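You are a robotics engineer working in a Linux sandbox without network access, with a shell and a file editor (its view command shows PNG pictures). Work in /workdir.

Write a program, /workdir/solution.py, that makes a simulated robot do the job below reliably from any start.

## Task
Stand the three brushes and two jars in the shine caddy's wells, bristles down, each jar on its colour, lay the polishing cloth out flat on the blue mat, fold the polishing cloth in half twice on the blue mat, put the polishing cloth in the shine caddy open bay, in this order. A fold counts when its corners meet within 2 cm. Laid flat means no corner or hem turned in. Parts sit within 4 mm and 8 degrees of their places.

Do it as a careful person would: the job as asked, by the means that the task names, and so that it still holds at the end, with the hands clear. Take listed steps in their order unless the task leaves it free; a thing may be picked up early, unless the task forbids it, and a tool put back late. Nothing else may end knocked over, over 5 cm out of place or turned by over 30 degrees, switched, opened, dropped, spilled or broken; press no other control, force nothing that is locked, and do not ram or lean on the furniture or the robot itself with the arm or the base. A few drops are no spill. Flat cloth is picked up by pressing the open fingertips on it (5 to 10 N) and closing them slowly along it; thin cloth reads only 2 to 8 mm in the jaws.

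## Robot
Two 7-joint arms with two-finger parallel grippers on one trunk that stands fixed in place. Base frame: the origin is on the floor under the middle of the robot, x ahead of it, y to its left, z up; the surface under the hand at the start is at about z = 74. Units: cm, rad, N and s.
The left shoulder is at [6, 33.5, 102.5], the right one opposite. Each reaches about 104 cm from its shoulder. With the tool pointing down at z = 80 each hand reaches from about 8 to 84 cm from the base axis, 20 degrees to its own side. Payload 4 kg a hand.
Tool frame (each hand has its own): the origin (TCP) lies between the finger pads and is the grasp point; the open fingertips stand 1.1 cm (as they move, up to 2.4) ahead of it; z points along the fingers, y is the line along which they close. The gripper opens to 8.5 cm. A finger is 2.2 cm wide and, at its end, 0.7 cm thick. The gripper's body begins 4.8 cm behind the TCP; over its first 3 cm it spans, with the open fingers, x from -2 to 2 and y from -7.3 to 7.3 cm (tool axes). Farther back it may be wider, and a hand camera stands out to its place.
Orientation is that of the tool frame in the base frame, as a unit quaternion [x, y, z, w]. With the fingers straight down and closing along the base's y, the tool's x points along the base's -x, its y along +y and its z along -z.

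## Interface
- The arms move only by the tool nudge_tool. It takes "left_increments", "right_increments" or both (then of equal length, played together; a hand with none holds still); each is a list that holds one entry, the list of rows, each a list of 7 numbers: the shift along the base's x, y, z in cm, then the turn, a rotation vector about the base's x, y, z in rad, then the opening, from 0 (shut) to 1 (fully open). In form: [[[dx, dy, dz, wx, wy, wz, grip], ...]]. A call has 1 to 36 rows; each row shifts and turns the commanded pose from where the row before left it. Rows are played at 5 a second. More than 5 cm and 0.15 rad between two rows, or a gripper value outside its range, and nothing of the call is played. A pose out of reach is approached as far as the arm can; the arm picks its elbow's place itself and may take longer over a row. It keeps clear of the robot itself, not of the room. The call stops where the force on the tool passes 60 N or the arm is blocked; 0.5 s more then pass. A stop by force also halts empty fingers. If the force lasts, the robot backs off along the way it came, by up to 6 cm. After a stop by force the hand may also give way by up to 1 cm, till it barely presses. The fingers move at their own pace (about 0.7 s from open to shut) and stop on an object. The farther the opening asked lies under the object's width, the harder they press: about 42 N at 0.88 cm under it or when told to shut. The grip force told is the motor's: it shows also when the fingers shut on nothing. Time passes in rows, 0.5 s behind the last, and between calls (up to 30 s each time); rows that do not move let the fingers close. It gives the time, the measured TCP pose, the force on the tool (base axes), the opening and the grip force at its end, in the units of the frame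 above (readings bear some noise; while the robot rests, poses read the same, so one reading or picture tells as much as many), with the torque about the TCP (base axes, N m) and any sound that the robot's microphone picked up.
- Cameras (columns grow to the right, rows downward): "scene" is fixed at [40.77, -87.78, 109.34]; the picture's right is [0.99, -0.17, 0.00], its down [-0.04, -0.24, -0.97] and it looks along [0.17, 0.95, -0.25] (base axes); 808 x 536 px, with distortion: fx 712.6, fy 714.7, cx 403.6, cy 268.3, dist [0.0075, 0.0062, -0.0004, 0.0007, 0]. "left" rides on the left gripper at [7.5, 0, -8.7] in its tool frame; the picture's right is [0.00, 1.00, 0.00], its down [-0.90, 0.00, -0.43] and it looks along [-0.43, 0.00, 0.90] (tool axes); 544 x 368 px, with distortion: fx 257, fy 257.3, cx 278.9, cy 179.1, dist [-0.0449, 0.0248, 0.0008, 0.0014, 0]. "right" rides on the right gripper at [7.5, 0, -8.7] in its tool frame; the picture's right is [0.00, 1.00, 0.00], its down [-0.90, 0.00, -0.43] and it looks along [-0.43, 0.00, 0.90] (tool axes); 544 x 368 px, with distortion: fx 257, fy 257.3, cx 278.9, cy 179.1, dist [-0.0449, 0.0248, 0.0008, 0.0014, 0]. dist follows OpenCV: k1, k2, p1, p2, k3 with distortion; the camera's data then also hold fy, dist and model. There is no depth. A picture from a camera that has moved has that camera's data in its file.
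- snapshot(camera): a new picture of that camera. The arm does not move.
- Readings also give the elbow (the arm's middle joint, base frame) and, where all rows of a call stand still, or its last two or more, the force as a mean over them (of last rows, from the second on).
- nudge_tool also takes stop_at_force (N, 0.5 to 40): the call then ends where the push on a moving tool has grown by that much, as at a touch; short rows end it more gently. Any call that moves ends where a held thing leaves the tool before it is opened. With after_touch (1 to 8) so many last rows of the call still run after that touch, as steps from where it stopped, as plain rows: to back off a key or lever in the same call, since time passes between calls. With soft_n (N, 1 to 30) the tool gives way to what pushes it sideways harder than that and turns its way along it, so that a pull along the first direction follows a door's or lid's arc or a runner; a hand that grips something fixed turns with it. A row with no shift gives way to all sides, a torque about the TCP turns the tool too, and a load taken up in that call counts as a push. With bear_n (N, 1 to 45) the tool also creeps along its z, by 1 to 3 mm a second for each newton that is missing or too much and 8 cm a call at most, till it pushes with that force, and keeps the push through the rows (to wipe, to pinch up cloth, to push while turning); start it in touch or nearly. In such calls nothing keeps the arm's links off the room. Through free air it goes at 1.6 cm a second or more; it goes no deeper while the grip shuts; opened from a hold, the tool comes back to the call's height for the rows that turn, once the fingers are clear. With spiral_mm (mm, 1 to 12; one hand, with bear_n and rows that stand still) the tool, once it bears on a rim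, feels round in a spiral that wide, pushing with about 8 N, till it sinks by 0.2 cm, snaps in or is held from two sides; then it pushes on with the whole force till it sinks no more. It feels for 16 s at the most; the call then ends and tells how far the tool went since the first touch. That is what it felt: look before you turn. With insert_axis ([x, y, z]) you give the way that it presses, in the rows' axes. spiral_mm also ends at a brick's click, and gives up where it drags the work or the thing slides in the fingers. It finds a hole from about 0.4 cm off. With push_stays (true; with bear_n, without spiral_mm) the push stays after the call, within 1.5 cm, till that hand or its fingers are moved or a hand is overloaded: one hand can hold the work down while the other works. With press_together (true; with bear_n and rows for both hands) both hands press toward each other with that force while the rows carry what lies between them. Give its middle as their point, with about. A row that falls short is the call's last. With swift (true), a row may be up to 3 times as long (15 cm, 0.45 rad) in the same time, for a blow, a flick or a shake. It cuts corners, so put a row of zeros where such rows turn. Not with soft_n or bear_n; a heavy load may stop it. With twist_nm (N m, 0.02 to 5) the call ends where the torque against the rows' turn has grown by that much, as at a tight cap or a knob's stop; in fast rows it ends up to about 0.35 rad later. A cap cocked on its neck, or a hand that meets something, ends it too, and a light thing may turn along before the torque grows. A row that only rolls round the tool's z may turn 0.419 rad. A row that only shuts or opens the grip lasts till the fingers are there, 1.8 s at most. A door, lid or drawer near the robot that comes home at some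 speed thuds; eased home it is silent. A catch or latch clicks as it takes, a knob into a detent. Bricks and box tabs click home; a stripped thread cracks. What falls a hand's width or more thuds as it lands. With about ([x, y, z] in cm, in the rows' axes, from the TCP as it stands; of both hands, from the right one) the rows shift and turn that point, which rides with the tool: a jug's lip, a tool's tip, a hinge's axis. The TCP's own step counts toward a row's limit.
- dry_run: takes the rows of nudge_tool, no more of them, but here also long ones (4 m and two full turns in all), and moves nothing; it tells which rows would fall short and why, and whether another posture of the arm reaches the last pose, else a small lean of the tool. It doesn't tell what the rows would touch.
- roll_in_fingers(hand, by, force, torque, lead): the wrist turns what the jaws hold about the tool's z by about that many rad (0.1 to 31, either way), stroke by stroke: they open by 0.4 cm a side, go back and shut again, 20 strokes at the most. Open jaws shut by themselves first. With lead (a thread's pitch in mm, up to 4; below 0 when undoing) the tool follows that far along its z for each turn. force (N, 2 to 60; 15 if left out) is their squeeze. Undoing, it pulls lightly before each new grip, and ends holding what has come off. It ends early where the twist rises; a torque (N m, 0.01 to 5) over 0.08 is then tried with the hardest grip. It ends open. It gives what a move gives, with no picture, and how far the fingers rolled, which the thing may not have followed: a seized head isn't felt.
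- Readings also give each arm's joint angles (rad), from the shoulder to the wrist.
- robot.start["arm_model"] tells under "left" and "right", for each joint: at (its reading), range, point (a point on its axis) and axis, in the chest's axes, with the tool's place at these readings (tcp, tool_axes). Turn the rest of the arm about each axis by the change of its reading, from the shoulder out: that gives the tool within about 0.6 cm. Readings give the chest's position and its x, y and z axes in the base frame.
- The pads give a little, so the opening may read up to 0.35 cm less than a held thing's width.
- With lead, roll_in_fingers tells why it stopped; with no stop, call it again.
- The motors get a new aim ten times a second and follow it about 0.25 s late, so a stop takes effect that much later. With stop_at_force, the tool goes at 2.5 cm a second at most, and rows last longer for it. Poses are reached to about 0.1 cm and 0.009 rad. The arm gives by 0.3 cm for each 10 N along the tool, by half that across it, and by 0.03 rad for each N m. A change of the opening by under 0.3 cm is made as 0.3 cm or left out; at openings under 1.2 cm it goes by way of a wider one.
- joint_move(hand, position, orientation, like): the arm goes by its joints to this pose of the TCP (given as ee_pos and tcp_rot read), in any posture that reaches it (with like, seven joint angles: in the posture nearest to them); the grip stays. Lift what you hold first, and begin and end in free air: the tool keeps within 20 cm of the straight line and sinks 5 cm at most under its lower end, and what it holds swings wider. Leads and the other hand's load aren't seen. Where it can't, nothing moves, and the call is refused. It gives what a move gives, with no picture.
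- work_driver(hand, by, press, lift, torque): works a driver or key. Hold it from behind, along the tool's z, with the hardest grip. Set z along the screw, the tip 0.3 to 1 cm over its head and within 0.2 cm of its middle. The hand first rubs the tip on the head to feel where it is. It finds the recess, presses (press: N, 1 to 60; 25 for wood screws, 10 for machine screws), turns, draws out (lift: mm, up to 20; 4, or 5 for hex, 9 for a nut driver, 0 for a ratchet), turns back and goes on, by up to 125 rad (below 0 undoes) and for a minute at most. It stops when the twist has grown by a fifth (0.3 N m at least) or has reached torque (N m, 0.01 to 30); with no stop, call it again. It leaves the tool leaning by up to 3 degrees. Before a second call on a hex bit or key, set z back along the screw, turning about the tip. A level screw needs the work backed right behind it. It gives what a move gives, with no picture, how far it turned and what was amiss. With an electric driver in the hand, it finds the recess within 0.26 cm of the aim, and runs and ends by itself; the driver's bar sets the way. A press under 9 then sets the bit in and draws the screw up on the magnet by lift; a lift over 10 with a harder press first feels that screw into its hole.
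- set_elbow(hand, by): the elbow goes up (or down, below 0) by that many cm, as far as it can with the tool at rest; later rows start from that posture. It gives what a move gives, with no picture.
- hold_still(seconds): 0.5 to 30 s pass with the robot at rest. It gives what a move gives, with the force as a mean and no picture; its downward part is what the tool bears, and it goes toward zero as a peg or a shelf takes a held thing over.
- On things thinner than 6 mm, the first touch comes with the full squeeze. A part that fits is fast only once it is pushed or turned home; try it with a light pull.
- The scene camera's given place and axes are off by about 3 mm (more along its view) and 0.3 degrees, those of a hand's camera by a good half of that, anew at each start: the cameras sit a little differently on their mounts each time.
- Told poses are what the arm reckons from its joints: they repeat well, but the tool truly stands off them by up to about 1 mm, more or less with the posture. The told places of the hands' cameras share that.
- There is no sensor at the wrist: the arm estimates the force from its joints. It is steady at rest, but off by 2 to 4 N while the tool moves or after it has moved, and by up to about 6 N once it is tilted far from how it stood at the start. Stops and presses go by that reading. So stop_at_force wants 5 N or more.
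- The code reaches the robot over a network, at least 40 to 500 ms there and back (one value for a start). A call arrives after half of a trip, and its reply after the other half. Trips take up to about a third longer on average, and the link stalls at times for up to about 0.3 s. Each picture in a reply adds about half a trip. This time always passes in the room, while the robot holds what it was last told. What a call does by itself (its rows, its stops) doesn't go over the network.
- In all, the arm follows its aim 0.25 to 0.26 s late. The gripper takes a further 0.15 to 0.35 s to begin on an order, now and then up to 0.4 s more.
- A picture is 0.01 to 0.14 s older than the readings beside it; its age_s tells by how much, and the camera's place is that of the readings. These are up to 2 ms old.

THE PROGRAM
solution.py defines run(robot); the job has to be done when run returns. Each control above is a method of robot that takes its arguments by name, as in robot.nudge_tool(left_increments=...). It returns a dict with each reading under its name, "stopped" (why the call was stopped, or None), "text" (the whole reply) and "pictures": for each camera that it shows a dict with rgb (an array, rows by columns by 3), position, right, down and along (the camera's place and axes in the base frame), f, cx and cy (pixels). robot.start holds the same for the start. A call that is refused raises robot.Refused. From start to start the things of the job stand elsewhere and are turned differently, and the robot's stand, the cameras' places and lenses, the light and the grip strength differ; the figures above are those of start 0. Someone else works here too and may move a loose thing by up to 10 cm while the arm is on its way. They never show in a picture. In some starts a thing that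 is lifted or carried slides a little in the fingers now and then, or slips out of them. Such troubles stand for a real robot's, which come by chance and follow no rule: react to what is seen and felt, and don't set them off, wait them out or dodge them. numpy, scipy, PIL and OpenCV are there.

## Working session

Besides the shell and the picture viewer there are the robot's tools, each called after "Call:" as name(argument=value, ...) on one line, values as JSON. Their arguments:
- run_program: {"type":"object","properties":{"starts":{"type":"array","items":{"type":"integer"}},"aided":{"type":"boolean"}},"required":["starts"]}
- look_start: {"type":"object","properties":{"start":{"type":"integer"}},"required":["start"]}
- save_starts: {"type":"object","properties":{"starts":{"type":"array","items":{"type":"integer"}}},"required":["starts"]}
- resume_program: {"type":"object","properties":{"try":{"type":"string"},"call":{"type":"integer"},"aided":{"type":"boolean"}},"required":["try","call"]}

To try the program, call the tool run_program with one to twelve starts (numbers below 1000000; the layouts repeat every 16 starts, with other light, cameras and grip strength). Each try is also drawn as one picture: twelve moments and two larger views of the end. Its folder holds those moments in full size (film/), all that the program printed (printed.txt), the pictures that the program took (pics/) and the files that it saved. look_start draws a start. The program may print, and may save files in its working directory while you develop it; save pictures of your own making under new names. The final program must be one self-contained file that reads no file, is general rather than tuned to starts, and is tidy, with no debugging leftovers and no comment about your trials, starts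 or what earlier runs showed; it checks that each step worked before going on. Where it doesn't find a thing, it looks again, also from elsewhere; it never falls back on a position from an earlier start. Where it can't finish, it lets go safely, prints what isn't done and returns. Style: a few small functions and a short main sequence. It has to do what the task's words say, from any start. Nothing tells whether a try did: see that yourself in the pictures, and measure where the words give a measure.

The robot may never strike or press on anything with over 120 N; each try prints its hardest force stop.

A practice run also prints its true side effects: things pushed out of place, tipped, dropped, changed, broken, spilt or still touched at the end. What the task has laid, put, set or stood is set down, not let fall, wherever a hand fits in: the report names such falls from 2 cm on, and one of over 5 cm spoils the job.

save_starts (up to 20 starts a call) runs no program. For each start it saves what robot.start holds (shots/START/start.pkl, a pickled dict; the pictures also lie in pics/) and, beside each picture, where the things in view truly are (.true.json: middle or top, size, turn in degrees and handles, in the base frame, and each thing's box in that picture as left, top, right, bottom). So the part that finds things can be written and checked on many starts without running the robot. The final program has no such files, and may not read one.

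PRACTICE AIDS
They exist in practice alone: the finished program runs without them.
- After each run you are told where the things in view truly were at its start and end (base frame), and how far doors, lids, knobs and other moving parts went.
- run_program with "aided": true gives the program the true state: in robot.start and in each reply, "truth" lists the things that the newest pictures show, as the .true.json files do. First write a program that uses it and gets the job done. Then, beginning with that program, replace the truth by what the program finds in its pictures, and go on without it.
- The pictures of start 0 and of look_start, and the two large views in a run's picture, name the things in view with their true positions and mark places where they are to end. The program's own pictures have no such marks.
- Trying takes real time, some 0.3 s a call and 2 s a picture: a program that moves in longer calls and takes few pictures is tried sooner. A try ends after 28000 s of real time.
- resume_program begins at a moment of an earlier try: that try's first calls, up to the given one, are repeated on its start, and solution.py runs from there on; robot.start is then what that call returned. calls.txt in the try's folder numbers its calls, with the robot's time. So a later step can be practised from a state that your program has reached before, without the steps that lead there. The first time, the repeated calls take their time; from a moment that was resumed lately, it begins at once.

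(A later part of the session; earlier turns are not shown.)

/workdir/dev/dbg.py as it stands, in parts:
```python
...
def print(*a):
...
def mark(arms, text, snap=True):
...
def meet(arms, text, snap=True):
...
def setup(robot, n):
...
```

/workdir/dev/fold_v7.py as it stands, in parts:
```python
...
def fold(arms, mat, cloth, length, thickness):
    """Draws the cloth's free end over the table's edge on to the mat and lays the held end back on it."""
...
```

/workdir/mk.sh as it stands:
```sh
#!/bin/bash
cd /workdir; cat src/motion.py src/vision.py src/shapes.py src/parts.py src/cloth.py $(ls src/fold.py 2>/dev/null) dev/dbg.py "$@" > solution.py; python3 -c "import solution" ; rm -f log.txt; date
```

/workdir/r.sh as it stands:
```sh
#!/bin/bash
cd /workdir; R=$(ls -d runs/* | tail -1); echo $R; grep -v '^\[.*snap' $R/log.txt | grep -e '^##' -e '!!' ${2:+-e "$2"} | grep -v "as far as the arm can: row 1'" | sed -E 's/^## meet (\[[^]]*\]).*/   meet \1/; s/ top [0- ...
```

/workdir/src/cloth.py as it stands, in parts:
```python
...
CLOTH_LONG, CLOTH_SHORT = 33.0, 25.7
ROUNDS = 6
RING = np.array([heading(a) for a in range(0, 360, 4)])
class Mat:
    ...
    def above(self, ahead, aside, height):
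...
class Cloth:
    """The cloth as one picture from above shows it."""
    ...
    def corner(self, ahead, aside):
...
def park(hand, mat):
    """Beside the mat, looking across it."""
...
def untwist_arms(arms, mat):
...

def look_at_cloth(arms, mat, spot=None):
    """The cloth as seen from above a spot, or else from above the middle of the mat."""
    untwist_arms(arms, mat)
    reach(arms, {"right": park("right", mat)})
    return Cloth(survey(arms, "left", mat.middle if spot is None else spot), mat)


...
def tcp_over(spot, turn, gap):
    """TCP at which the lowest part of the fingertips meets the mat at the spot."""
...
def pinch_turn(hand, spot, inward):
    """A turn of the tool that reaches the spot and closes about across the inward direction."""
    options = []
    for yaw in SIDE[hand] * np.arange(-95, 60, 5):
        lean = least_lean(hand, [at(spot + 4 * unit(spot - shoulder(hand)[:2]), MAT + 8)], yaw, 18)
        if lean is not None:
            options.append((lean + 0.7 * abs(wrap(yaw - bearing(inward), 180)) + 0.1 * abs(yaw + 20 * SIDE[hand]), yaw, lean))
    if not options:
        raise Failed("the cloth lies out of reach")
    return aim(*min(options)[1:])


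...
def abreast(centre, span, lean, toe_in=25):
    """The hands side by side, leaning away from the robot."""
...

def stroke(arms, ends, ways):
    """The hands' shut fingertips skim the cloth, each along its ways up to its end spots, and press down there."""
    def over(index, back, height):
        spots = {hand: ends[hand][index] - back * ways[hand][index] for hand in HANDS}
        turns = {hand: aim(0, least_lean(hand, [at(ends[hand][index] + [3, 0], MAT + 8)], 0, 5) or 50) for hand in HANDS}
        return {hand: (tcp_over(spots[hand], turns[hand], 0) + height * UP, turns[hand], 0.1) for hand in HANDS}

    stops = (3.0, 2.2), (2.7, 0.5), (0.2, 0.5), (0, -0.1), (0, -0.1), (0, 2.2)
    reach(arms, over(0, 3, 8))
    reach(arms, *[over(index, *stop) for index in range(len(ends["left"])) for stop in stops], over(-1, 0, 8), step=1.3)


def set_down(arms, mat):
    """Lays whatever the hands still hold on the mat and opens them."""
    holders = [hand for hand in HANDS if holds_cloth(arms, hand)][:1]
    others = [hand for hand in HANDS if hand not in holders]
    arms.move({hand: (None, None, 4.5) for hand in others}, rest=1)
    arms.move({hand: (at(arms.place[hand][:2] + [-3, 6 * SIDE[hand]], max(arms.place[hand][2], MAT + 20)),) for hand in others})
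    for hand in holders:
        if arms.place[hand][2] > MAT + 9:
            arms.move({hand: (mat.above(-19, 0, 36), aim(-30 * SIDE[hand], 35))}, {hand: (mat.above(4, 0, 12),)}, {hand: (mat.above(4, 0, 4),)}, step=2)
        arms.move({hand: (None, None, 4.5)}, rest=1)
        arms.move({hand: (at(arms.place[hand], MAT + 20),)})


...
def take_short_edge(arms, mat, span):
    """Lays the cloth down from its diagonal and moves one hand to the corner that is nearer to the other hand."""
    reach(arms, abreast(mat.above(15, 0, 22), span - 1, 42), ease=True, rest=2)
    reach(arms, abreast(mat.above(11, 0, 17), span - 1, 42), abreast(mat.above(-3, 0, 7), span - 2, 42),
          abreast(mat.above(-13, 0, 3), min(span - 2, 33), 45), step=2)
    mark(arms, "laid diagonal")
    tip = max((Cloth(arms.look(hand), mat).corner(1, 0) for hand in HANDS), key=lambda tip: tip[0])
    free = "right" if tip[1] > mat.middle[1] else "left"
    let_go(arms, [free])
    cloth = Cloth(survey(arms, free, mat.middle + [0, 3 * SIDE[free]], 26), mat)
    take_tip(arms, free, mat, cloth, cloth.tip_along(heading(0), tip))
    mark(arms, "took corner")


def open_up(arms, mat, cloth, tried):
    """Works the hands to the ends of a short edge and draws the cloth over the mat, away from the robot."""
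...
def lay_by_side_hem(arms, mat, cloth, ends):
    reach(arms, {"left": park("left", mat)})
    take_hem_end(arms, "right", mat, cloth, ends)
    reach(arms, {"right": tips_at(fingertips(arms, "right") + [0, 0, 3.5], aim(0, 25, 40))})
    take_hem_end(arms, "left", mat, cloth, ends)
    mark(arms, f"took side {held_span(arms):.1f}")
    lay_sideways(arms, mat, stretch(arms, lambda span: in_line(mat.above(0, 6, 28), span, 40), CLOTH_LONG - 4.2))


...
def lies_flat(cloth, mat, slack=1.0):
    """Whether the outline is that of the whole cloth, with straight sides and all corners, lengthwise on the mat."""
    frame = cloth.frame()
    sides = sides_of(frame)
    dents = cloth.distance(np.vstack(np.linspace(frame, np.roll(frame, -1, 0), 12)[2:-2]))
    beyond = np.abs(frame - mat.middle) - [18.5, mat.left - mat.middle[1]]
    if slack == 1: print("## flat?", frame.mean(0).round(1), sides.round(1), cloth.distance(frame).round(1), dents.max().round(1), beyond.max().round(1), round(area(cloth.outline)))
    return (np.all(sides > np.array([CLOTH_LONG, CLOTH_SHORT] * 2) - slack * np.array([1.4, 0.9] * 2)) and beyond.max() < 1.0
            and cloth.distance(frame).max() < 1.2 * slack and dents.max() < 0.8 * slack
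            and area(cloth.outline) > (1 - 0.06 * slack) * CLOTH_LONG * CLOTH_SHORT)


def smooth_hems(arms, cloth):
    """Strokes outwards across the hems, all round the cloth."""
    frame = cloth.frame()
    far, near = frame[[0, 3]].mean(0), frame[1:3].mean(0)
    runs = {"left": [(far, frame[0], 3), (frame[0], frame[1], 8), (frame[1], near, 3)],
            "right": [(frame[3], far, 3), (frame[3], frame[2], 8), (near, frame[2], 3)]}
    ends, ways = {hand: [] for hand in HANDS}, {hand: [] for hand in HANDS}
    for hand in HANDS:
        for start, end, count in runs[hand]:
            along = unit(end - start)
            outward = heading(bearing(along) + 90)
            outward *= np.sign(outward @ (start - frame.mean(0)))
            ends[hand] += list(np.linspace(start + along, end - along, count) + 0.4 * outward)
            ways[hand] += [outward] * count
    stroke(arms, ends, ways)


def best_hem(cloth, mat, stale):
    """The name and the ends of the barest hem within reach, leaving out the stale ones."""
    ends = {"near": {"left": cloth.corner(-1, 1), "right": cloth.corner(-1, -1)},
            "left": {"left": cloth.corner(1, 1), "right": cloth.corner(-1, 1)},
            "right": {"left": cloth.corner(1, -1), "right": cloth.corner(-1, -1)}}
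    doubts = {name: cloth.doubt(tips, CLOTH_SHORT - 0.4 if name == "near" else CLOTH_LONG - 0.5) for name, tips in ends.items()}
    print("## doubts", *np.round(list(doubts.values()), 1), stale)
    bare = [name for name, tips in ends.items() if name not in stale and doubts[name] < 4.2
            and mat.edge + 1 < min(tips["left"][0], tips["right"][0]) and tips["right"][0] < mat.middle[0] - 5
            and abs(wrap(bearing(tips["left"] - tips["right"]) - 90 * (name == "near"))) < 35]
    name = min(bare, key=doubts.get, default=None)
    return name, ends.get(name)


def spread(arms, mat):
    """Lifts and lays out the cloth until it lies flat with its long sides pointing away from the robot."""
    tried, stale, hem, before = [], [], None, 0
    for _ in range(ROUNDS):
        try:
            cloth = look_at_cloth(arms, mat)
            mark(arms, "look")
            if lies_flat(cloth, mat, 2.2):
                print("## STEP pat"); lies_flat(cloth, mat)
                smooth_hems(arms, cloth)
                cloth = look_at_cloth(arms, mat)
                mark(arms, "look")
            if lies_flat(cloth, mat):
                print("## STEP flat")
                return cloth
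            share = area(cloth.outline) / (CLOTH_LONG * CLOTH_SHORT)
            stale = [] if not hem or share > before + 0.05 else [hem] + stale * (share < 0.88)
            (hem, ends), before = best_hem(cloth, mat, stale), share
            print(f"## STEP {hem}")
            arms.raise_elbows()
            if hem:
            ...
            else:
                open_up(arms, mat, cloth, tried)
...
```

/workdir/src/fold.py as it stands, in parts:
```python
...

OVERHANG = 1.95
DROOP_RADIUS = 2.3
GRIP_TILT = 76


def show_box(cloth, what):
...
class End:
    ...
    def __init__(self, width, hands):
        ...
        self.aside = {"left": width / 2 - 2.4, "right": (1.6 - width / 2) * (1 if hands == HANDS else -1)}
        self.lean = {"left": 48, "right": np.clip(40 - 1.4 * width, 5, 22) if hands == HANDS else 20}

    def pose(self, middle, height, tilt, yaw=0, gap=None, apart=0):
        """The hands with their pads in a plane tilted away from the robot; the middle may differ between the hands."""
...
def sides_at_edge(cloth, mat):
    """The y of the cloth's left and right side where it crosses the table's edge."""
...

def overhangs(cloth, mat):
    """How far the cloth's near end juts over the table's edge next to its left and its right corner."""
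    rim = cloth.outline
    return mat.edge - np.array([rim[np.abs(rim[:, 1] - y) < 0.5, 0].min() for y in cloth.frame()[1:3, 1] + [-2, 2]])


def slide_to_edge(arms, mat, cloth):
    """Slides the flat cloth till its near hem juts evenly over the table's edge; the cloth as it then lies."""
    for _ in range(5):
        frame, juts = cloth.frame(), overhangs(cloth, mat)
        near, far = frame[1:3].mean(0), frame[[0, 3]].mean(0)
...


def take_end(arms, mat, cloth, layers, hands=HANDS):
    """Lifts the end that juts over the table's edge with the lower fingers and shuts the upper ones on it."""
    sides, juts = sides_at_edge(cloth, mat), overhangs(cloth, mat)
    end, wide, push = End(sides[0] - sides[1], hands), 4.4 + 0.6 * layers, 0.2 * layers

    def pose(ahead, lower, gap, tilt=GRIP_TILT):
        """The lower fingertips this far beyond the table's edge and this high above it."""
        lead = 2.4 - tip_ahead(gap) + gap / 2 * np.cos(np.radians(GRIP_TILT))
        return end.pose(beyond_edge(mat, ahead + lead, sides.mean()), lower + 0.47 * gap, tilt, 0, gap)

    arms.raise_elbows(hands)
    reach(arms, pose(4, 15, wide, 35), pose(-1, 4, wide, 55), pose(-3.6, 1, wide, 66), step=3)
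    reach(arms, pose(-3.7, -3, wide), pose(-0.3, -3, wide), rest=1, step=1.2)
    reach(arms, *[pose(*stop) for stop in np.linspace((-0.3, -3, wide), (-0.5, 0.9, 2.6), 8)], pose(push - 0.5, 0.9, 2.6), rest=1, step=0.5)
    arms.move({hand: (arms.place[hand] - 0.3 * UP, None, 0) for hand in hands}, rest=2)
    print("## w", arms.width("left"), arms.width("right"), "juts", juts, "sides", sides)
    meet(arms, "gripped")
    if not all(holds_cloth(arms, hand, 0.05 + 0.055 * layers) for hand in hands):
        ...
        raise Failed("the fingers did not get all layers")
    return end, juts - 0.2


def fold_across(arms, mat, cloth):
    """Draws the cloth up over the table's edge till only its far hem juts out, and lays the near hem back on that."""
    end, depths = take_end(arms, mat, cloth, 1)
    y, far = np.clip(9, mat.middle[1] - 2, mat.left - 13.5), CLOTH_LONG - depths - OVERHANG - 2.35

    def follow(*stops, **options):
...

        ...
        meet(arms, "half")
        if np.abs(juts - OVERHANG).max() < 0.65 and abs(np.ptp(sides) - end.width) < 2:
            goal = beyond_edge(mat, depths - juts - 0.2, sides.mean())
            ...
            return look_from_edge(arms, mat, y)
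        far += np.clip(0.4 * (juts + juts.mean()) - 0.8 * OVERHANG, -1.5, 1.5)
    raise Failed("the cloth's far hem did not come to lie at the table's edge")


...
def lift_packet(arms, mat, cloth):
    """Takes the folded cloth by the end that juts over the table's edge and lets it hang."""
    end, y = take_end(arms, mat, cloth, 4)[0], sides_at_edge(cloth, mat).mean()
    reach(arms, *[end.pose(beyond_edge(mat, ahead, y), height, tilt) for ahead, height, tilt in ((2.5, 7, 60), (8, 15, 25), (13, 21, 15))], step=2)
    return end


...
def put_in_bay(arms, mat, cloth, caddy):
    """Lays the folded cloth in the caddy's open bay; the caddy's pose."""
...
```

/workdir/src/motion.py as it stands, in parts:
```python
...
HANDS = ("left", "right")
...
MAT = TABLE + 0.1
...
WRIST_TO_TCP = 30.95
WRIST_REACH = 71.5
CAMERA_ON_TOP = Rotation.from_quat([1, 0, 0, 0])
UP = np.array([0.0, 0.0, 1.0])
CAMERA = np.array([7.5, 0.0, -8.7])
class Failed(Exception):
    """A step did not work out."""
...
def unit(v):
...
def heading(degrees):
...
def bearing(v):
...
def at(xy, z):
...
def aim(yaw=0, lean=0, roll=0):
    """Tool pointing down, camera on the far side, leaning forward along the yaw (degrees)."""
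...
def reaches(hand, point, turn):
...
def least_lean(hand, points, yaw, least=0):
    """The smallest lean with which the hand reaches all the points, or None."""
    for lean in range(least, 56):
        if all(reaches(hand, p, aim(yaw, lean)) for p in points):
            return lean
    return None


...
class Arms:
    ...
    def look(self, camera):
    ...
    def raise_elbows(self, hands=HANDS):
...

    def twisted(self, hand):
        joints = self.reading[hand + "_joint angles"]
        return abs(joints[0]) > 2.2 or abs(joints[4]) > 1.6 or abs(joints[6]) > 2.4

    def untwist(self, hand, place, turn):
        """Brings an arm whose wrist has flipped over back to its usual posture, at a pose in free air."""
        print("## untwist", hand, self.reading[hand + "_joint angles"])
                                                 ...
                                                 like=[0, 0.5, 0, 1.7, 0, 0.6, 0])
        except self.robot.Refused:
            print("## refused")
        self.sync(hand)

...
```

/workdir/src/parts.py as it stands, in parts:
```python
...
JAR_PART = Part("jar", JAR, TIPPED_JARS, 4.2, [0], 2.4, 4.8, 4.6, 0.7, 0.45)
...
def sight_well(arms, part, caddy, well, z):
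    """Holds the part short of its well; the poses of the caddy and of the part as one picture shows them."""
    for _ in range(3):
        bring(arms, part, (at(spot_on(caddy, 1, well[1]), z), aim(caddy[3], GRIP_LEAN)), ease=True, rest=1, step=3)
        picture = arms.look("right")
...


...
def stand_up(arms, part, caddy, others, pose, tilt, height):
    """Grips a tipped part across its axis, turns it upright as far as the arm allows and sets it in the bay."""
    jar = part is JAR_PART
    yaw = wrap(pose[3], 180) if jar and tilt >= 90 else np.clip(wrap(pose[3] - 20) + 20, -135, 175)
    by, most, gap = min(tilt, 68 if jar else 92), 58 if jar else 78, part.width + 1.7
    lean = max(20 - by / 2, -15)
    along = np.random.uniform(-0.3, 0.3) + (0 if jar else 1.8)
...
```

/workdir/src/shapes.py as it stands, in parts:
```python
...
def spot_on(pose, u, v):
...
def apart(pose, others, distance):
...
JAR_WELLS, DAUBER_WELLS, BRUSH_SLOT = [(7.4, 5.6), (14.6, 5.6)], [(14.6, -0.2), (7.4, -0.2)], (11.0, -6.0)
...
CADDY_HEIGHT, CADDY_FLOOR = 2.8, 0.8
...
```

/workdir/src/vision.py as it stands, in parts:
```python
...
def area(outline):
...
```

```bash
cd /workdir; python3 - <<'E'
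import re
def sub(s, old, new, n=1):
    assert s.count(old) >= 1, old
    return s.replace(old, new) if n == 0 else s.replace(old, new, n)
m=open('src/motion.py').read()
m=sub(m,'''    """The smallest lean with which the hand reaches all the points, or None."""
    for lean in range(least, 56):
        if all(reaches(hand, p, aim(yaw, lean)) for p in points):
            return lean
    return None
''','''    """The smallest lean with which the hand reaches all the points, or else the largest one."""
    return next((lean for lean in range(least, MOST_LEAN) if all(reaches(hand, p, aim(yaw, lean)) for p in points)), MOST_LEAN)
''')
m=sub(m,'WRIST_REACH = 71.5\n','WRIST_REACH = 71.5\nMOST_LEAN = 56\n')
m=sub(m,'''    def twisted(self, hand):
        joints = self.reading[hand + "_joint angles"]
        return abs(joints[0]) > 2.2 or''','''    def twisted(self, hand, swing=2.2):
        joints = self.reading[hand + "_joint angles"]
        return abs(joints[0]) > swing or''')
m=sub(m,'''        except self.robot.Refused:
            print("## refused")
''','''        except self.robot.Refused:
            self.raise_elbows([hand])
''')
m=sub(m,'"""Brings an arm whose wrist has flipped over back','"""Brings an arm whose shoulder or wrist has flipped over back')
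open('src/motion.py','w').write(m)

s=open('src/cloth.py').read()
s=sub(s,'        if lean is not None:\n','        if lean < MOST_LEAN:\n')
a=s.index('def stroke(arms'); b=s.index('def set_down')
s=s[:a]+s[b:]
a=s.index('def smooth_hems'); b=s.index('def best_hem')
s=s[:a]+'''def stroke(hand, spot, way):
    """The legs of a stroke in which the shut fingertips skim the cloth and press on the spot, and the leg that lifts them."""
    turn = aim(0, least_lean(hand, [at(spot + [3, 0], MAT + 8)], 0, 5))
    return [{hand: (tcp_over(spot - back * way, turn, 0) + height * UP, turn, 0.1)}
            for back, height in ((2.8, 2.2), (2.6, 0.5), (0.2, 0.5), (0, -0.1), (0, 2.2))]


def smooth_hems(arms, cloth):
    """Strokes outwards across the hems all round the cloth, each hand in turn, while the other one pins it."""
    frame = cloth.frame()
    far, near = frame[[0, 3]].mean(0), frame[1:3].mean(0)
    runs = {"left": [(far, frame[0], 3, -90), (frame[0], frame[1], 7, -90), (near, frame[1], 3, 90)],
            "right": [(frame[3], far, 3, -90), (frame[3], frame[2], 7, 90), (frame[2], near, 3, 90)]}
    strokes = [[stroke(hand, spot, heading(bearing(end - start) + outward)) for start, end, count, outward in runs[hand]
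                for spot in np.linspace(start + unit(end - start), end - unit(end - start), count)] for hand in HANDS]
    turns = [legs for both in zip(*strokes) for legs in both]
    reach(arms, {hand: (place + 6 * UP, turn, gap) for legs in turns[:2] for hand, (place, turn, gap) in legs[0].items()})
    reach(arms, *[leg for legs, before in zip(turns, [[{}], *turns]) for leg in legs[:-1] + before[-1:]], step=1.5)
    reach(arms, {hand: (arms.place[hand] + 7 * UP,) for hand in HANDS})


'''+s[b:]
s=sub(s,'''abreast(mat.above(-13, 0, 3), min(span - 2, 33), 45), step=2)''','''abreast(mat.above(-13, 0, 3), min(span - 2, 2 * (mat.left - mat.middle[1]) - 3), 45), step=2)''')
s=sub(s,'''def look_at_cloth(arms''','''def park_arms(arms, mat):
    """Both hands beside the mat, with the arms in their usual posture."""
    untwist_arms(arms, mat)
    reach(arms, {hand: park(hand, mat) for hand in HANDS})
    for hand in HANDS:
        if arms.twisted(hand, 0.8):
            arms.untwist(hand, *park(hand, mat)[:2])


def look_at_cloth(arms''')
a=s.index('def spread(arms')
s=s[:a]+'''def open_share(cloth):
    return area(cloth.outline) / (CLOTH_LONG * CLOTH_SHORT)


def smooth(arms, mat, cloth):
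    """Smooths a cloth that is nearly flat, for as long as that helps; the cloth as it then lies."""
    before = 0
    while lies_flat(cloth, mat, 2.2) and open_share(cloth) > before + 0.008:
        print("## STEP pat"); lies_flat(cloth, mat)
        before = open_share(cloth)
        smooth_hems(arms, cloth)
        cloth = look_at_cloth(arms, mat)
        mark(arms, "look")
        if lies_flat(cloth, mat):
            break
    return cloth


def spread(arms, mat):
    """Lifts and lays out the cloth until it lies flat with its long sides pointing away from the robot."""
    tried, stale, hem, before = [], [], None, 0
    for _ in range(ROUNDS):
        try:
            cloth = look_at_cloth(arms, mat)
            mark(arms, "look")
            cloth = smooth(arms, mat, cloth)
            if lies_flat(cloth, mat):
                print("## STEP flat")
                return cloth
            share = open_share(cloth)
            stale = [] if not hem or share > before + 0.05 else [hem] + stale * (share < 0.88)
            (hem, ends), before = best_hem(cloth, mat, stale), share
            print(f"## STEP {hem}")
            arms.raise_elbows()
            if hem:
                (lay_by_near_hem if hem == "near" else lay_by_side_hem)(arms, mat, cloth, ends)
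            else:
                open_up(arms, mat, cloth, tried)
        except Failed as trouble:
            print("## trouble", trouble)
            set_down(arms, mat)
    raise Failed("the cloth could not be laid flat")
'''
s=sub(s,'ROUNDS = 6','ROUNDS = 10')
s=sub(s,'''            and area(cloth.outline) > (1 - 0.06 * slack) * CLOTH_LONG * CLOTH_SHORT)''','''            and open_share(cloth) > 1 - 0.06 * slack)''')
open('src/cloth.py','w').write(s)

f=open('src/fold.py').read()
f=sub(f,'np.clip(40 - 1.4 * width, 5, 22)','np.clip(40 - 1.4 * width, 5, 18)')
f=sub(f,'''def overhangs(cloth, mat):
    """How far the cloth's near end juts over the table's edge next to its left and its right corner."""
    rim = cloth.outline
    return mat.edge - np.array([rim[np.abs(rim[:, 1] - y) < 0.5, 0].min() for y in cloth.frame()[1:3, 1] + [-2, 2]])
''','''def overhangs(cloth, mat, length=0):
    """How far the cloth's near end juts over the table's edge on the left and the right; its length tells of a droop."""
    rim, frame = cloth.outline, cloth.frame()
    seen = [rim[np.abs(rim[:, 1] - y) < 0.5, 0].min(initial=frame[0, 0]) for y in frame[1:3, 1] + [-2, 2]]
    return mat.edge - np.minimum(seen, frame[[0, 3], 0] - length)
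''')
f=sub(f,'frame, juts = cloth.frame(), overhangs(cloth, mat)','frame, juts = cloth.frame(), overhangs(cloth, mat, LAID_LENGTH)')
f=sub(f,'GRIP_TILT = 76\n','GRIP_TILT = 76\nLAID_LENGTH = CLOTH_LONG - 0.5\n')
f=sub(f,'''    sides, juts = sides_at_edge(cloth, mat), overhangs(cloth, mat)
''','''    sides = sides_at_edge(cloth, mat)
''')
f=sub(f,'''    arms.raise_elbows(hands)
    reach(arms, pose(4, 15, wide, 35), pose(-1, 4, wide, 55), pose(-3.6, 1, wide, 66), step=3)
''','''    park_arms(arms, mat)
    reach(arms, pose(7, 13, wide, 40), pose(4, 5, wide), pose(-3.6, 1, wide, 80), step=3)
''')
f=sub(f,'''"juts", juts, "sides", sides)
    meet(arms, "gripped")''','''"juts", overhangs(cloth, mat), "sides", sides)
    meet(arms, "gripped")''')
f=sub(f,'    return end, juts - 0.2\n','    return end\n')
f=sub(f,'''    end, depths = take_end(arms, mat, cloth, 1)
    y, far = np.clip(9, mat.middle[1] - 2, mat.left - 13.5), CLOTH_LONG - depths - OVERHANG - 2.35
''','''    end, depths = take_end(arms, mat, cloth, 1), overhangs(cloth, mat, LAID_LENGTH) - 0.2
    y, far = np.clip(9, mat.middle[1] - 2, mat.left - 13.5), CLOTH_LONG - depths - 3.9
''')
f=sub(f,'''        if np.abs(juts - OVERHANG).max() < 0.65 and''','''        if np.abs(juts - FAR_OVERHANG).max() < 0.55 and''')
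f=sub(f,'''- 0.8 * OVERHANG, -1.5, 1.5)''','''- 0.8 * FAR_OVERHANG, -1.5, 1.5)''')
f=sub(f,'''far += np.clip(0.4 * (juts + juts.mean()) - 0.8 * FAR_OVERHANG, -1.5, 1.5)''','''far += np.clip(0.35 * (juts + juts.mean()) - 0.7 * FAR_OVERHANG, -1.5, 1.5)''')
f=sub(f,'OVERHANG = 1.95\n','OVERHANG, FAR_OVERHANG = 1.95, 1.8\n')
f=sub(f,'''    for _ in range(3):
        follow((2.5, 7, 60)''','''    for _ in range(5):
        follow((2.5, 7, 60)''')
f=sub(f,'''    reach(arms, {"left": park("left", mat)})
    untwist_arms(arms, mat)
    take_end''','''    take_end''')
f=sub(f,'take_end(arms, mat, cloth, 4)[0], sides','take_end(arms, mat, cloth, 4), sides')
f=sub(f,'((2.5, 7, 60), (8, 15, 25), (13, 21, 15))','((3.5, 5.5, 70), (9, 12, 42), (13, 21, 15))')
open('src/fold.py','w').write(f)

p=open('src/parts.py').read()
p=sub(p,'''    jar = part is JAR_PART
    yaw =''','''    jar = part is JAR_PART
    if not apart(pose, [spot_on(caddy, *well) for well in JAR_WELLS], 1.5) and pose[2] < caddy[2] + CADDY_HEIGHT - 1:
        tilt, height = min(tilt, 25), max(height, 3.6)
    yaw =''')
open('src/parts.py','w').write(p)
E
cat > dev/e53.py <<'E'

def run(robot):
    arms, mat = setup(robot, 43)
    cloth = Cloth(arms.look('left'), mat)
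    for name, step in (('rest', rest_on_mat), ('edge', push_to_edge)):
        cloth = step(arms, mat, cloth)
        print('## STEP', name); meet(arms, name); show_box(cloth, name)
    put_in_bay(arms, mat, cloth, np.array([71, -27.3, 74, 0]))
E
./mk.sh dev/e53.py; sed -n '245,248p' runs/103_start43/calls.txt
python3 - <<'E'
exec(''.join(open('/workdir/src/'+n+'.py').read() for n in 'motion vision shapes parts cloth fold'.split()))
class C:
    def frame(s): return np.array([[87,16.],[54,16],[54,-9],[87,-9]])
class A: place={'left':np.zeros(3),'right':np.zeros(3)}
L=[]
def reach(arms,*legs,**k): L.append(legs)
smooth_hems(A(),C())
for leg in L[1][:16]+L[1][26:36]+L[1][-14:]: print({h[0]:v[0].round(1).tolist() for h,v in leg.items()},end=' ')
E
```

```text
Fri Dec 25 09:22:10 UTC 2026
245 502.4 s nudge_tool
246 504.3 s nudge_tool
247 504.5 s snapshot
248 504.9 s snapshot
{'l': [83.6, 4.5, 78.9]} {'l': [83.8, 4.5, 77.2]} {'l': [86.2, 4.5, 77.2]} {'l': [86.4, 4.5, 76.6]} {} {'r': [83.7, -8.0, 78.9]} {'r': [83.9, -8.0, 77.2]} {'r': [86.3, -8.0, 77.2]} {'r': [86.5, -8.0, 76.6]} {'l': [86.4, 4.5, 78.9]} {'l': [83.8, 9.8, 78.9]} {'l': [84.0, 9.8, 77.2]} {'l': [86.4, 9.8, 77.2]} {'l': [86.6, 9.8, 76.6]} {'r': [86.5, -8.0, 78.9]} {'r': [83.5, -2.8, 78.8]} {'r': [83.4, 2.5, 77.1]} {'r': [85.8, 2.5, 77.1]} {'r': [86.0, 2.5, 76.5]} {'l': [86.8, 15.0, 78.9]} {'l': [85.9, 13.2, 78.9]} {'l': [85.9, 13.4, 77.2]} {'l': [85.9, 15.8, 77.2]} {'l': [85.9, 16.0, 76.6]} {'r': [86.0, 2.5, 78.8]} {'r': [85.7, -6.2, 78.9]} {'r': [56.6, -2.8, 77.1]} {'r': [54.2, -2.8, 77.1]} {'r': [54.0, -2.8, 76.5]} {'l': [54.0, 9.8, 78.8]} {'l': [56.8, 15.0, 78.8]} {'l': [56.6, 15.0, 77.1]} {'l': [54.2, 15.0, 77.1]} {'l': [54.0, 15.0, 76.5]} {'r': [54.0, -2.8, 78.8]} {'r': [56.8, 2.5, 78.8]} {'r': [56.6, 2.5,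 77.1]} {'r': [54.2, 2.5, 77.1]} {'r': [54.0, 2.5, 76.5]} {'l': [54.0, 15.0, 78.8]} 
```

Call:
resume_program(try="103_start43", call=246, aided=true)

```text
start 43: the program crashed; ended at 616 s after 63 calls; force stops 0; side effects: polishing cloth on the floor; picture: runs/105_start43/film.png
truly, at the start (base frame, cm): black cream jar middle [65.2, -23.6, 76.9], turned 0.0 degrees; brown cream jar middle [57.4, -23.6, 76.9], turned 0.0 degrees; dauber brush middle [71.8, -23.3, 78.7], turned -90.0 degrees; dauber brush middle [71.8, -31.3, 78.7], turned -90.0 degrees; shine brush middle [61.2, -31.3, 76.8], turned 0.0 degrees; polishing cloth middle [78.1, -6.7, 76.0], its own corners [[73.6, 1.3, 74.2], [69.3, -7.7, 74.5], [84.9, -9.8, 74.2], [84.1, 0.9, 74.3]], 24% lying open; blue mat top [70.8, 3.0, 74.1], turned -90.0 degrees; shine caddy open bay top [64.3, -27.3, 74.8], turned 0.0 degrees; navy cream jar middle [57.3, 26.3, 76.1], turned -90.0 degrees; suede brush middle [68.3, 26.3, 76.0], turned -2.0 degrees; thumb nut middle [55.8, -41.2, 74.7], turned -90.0 degrees; spacer middle [55.8, -46.8, 75.7], turned -90.0 degrees; thumb nut middle [62.0, -41.2, 74.7], turned -90.0 degrees; spacer middle [62.0, -46.8, 75.7], turned -90.0 degrees; thumb nut middle [68.2, -41.2, 74.7], turned -90.0 degrees; sole brush middle [56.3, -56.5, 76.0], turned -88.0 degrees
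truly, at the end (base frame, cm): black cream jar middle [78.5, -21.7, 76.9], turned 0.0 degrees; brown cream jar middle [85.6, -21.7, 76.9], turned 0.0 degrees; dauber brush middle [78.4, -27.5, 78.7], turned -90.0 degrees; dauber brush middle [85.7, -27.5, 78.7], turned -90.0 degrees; shine brush middle [82.0, -33.3, 76.8], turned 0.0 degrees; polishing cloth middle [50.0, 0.4, 1.1], its own corners [[60.9, 0.6, 0.3], [54.7, -6.9, 0.3], [57.1, -8.4, 0.1], [48.9, -5.0, 0.1]], 28% lying open; blue mat top [70.8, 3.0, 74.1], turned -90.0 degrees; shine caddy open bay top [64.3, -27.3, 74.8], turned 0.0 degrees; navy cream jar middle [57.3, 26.3, 76.1], turned -90.0 degrees; suede brush middle [68.3, 26.3, 76.0], turned -2.0 degrees; brown carton right bottom flap middle [58.3, 40.5, 74.5], turned to -0.0 degrees (shut 90.0, open 0.0); brown carton back bottom flap middle [57.9, 44.0, 75.2], turned to 0.0 degrees (shut 90.0, open 0.0); brown carton right wall middle [67.3, 40.5, 74.5], turned to 2.0 degrees (shut 90.0, open 0.0); lace box middle [81.0, 26.3, 75.3], turned 2.0 degrees; brown carton back wall middle [67.3, 44.0, 75.2], turned to 178.0 degrees (shut 90.0, open 0.0); shine caddy middle [71.0, -27.3, 75.4], turned 0.0 degrees
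truly, parts that move: brown carton right bottom flap turns from 90 (shut) to 0 (open) degrees: -0 at the start, -0 to -0 on the way, -0 at the end; brown carton right wall turns from 90 (shut) to 0 (open) degrees: 2 at the start, 2 to 2 on the way, 2 at the end; brown carton back bottom flap turns from 90 (shut) to 0 (open) degrees: 0 at the start, 0 to 0 on the way, 0 at the end; brown carton back wall turns from 90 (shut) to 0 (open) degrees: 178 at the start, 178 to 178 on the way, 178 at the end; brown carton front bottom flap turns from 90 (shut) to 0 (open) degrees: 0 at the start, 0 to 0 on the way, 0 at the end; brown carton back top flap turns from 90 (shut) to 0 (open) degrees: 0 at the start, 0 to 0 on the way, 0 at the end; brown carton right top flap turns from 90 (shut) to 0 (open) degrees: -0 at the start, -0 to -0 on the way, -0 at the end
Traceback (most recent call last):
  File "solution.py", line 1502, in run
    put_in_bay(arms, mat, cloth, np.array([71, -27.3, 74, 0]))
    ~~~~~~~~~~^^^^^^^^^^^^^^^^^^^^^^^^^^^^^^^^^^^^^^^^^^^^^^^^
  File "solution.py", line 1420, in put_in_bay
    end = lift_packet(arms, mat, cloth)
  File "solution.py", line 1383, in lift_packet
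    end, y = take_end(arms, mat, cloth, 4), sides_at_edge(cloth, mat).mean()
             ~~~~~~~~^^^^^^^^^^^^^^^^^^^^^
  File "solution.py", line 1299, in take_end
    raise Failed("the fingers did not get all layers")
<run_path>.Failed: the fingers did not get all layers
```

```bash
cd /workdir; ./r.sh 50; cat dev/pm.py | head -20
```

```text
runs/105_start43
## mat [70.95  3.  ] 20.8 52.6 48.75
## w 0.44 0.4 juts [2.1 1.4] sides [ 6.7 -6.1]
## meet gripped 10=0.4 20=1.3 21=1.0 30=1.0 31=0.8 32=0.3 [[47.7, -6.0, 76.3], [48.1, -5.9, 76.4], [48.3, -4.9, 76.3], [48.1, -5.1, 76.4]] open 0.25
## meet hang 10=0.5 20=1.3 21=1.0 30=1.1 31=0.8 32=0.2 [[69.4, 4.7, 95.9], [69.7, 4.8, 95.5], [69.7, 5.8, 95.3], [69.7, 5.6, 95.4]] open 0.07
## meet laid 10=0.5 20=1.3 21=0.9 30=1.1 31=0.7 32=0.3 [[56.0, 4.7, 77.4], [56.3, 4.9, 77.0], [56.4, 5.8, 76.8], [56.4, 5.6, 77.0]] open 0.24
## STEP rest
## meet rest 10=1.2 20=1.7 21=0.9 30=1.7 31=0.6 32=0.4 [[53.9, 4.6, 74.6], [55.0, 4.6, 75.1], [55.4, 5.4, 75.0], [55.4, 5.1, 75.2]] open 0.26
## box rest [62.6 11.4] [17.  12.9 17.5 13.2] [0.6 0.3 0.3 0.9] [13.3 17.5] 224 [[70.7, 18.4], [53.7, 17.4], [54.2, 4.5], [71.8, 5.2]]
## short [7.3 7.7] 40 [68.68 16.68 76.68]
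## short [7.2 7.5] 54 [67.5  15.07 76.68]
## short [7.2 7.5] 52 [66.27 13.49 76.68]
## short [7.2 7.5] 52 [65.04 11.91 76.68]
## short [7.1 7.2] 52 [63.81 10.34 76.68]
## short [6.4 5.7] 48 [62.47  8.85 76.68]
## short [4.4 4.2] 32 [60.78  7.79 76.68]
## short [2.9 2.6] 42 [59.29  6.45 76.68]
## short [1.1 1.2] 40 [57.76  5.17 76.68]
## short [2.6 0.1] 48 [56.61  3.89 76.68]
## short [12.94  0.2 ] 21 [55.26  3.37 76.68]
## short [-3.2 -3.2] 21 [53.39  2.66 76.68]
## STEP edge
## meet edge 21=2.8 31=6.1 [[60.9, 0.6, 0.3], [54.7, -6.9, 0.3], [57.1, -8.4, 0.1], [48.9, -5.0, 0.1]] open 0.28
## box edge [48.5  5.3] [0.  7.8 0.  7.8] [0.9 0.9 2.8 2.8] [2.7 5.4] 13 [[45.5, 7.8], [45.5, 7.8], [51.5, 2.8], [51.5, 2.8]]
## caddy [ 70.97 -27.25  74.18   0.1 ] 0.61
## w 0.0 0.0 juts [3.26 3.26] sides [8.7 3.3]
## meet gripped 21=2.8 31=6.1 [[60.9, 0.6, 0.3], [54.7, -6.9, 0.3], [57.1, -8.4, 0.1], [48.9, -5.0, 0.1]] open 0.28
"""python3 dev/pm.py RUNDIR first count cols [x0 y0 w]: montage of a run's pictures; scene pictures cropped."""
import sys,glob,cv2,os
sys.path[:0]=['.','dev']
from mont import *
R=glob.glob('runs/'+sys.argv[1]+'*')[0]
fs=sorted([f for f in glob.glob(R+'/pics/*.png') if '000_' not in f],key=lambda x:int(os.path.basename(x).split('_')[0]))
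a,n,cols=map(int,sys.argv[2:5]); x0,y0,w=map(int,sys.argv[5:8]) if len(sys.argv)>5 else (330,230,300)
fs=fs[a:][:n]
ims=[]
for f in fs:
    im=cv2.imread(f)
    if 'scene' in f: im=im[y0:y0+w*368//544,x0:x0+w]
    ims.append(cv2.resize(im,(480,325),interpolation=cv2.INTER_CUBIC))
mont(ims,cols,'v/a.png',1.0,[os.path.basename(f) for f in fs])
```

```bash
cd /workdir; ls runs/105_start43/pics | tail -28 | tr '\n' ' '; grep -A14 'box rest' runs/105_start43/log.txt | sed -E 's/ (e|q)=\[[^]]*\]//g' | cut -c1-150; python3 dev/pm.py 105 -21 16 4
```

```text
320_right.json 320_right.png 322_right.json 322_right.png 324_right.json 324_right.png 326_right.json 326_right.png 328_right.json 328_right.png 330_right.json 330_right.png 333_right.json 333_right.png 335_right.json 335_right.png 337_right.json 337_right.png 339_right.json 339_right.png 343_left.json 343_left.png 344_scene.json 344_scene.png 346_right.json 346_right.png 352_scene.json 352_scene.png ## box rest [62.6 11.4] [17.  12.9 17.5 13.2] [0.6 0.3 0.3 0.9] [13.3 17.5] 224 [[70.7, 18.4], [53.7, 17.4], [54.2, 4.5], [71.8, 5.2]]
[20] t=550.4/119 l p=[71.76, 19.25, 84.57] a=[40, 0, 0] f=[0.6, 0.0, 1.2] gap=3.04
[21] t=553.2/121 r p=[47.2, -4.53, 94.01] a=[0, 28, 0] f=[0.3, 0.0, -0.6] gap=8.48
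[22] t=555.1/122 l p=[71.75, 19.21, 78.94] a=[40, 0, 0] f=[1.1, 0.4, 0.9] gap=3.04
[23] t=557.8/125 STOP l p=[71.74, 19.26, 76.63] a=[40, 0, 0] f=[-0.3, 0.5, 3.5] gap=3.0
   touch 0.29
[24] t=560.4/128 l p=[68.76, 16.65, 76.77] a=[40, 0, 0] f=[1.5, 1.4, 0.5] gap=3.04
[25] snap right
## short [7.3 7.7] 40 [68.68 16.68 76.68]
[26] t=562.4/134 l p=[67.46, 15.03, 76.74] a=[40, 0, 0] f=[1.2, 3.4, 0.8] gap=3.04
[27] snap right
## short [7.2 7.5] 54 [67.5  15.07 76.68]
[28] t=564.3/139 l p=[66.24, 13.46, 76.71] a=[40, 0, 0] f=[1.2, 2.9, 2.5] gap=3.04
[29] snap right
## short [7.2 7.5] 52 [66.27 13.49 76.68]
```

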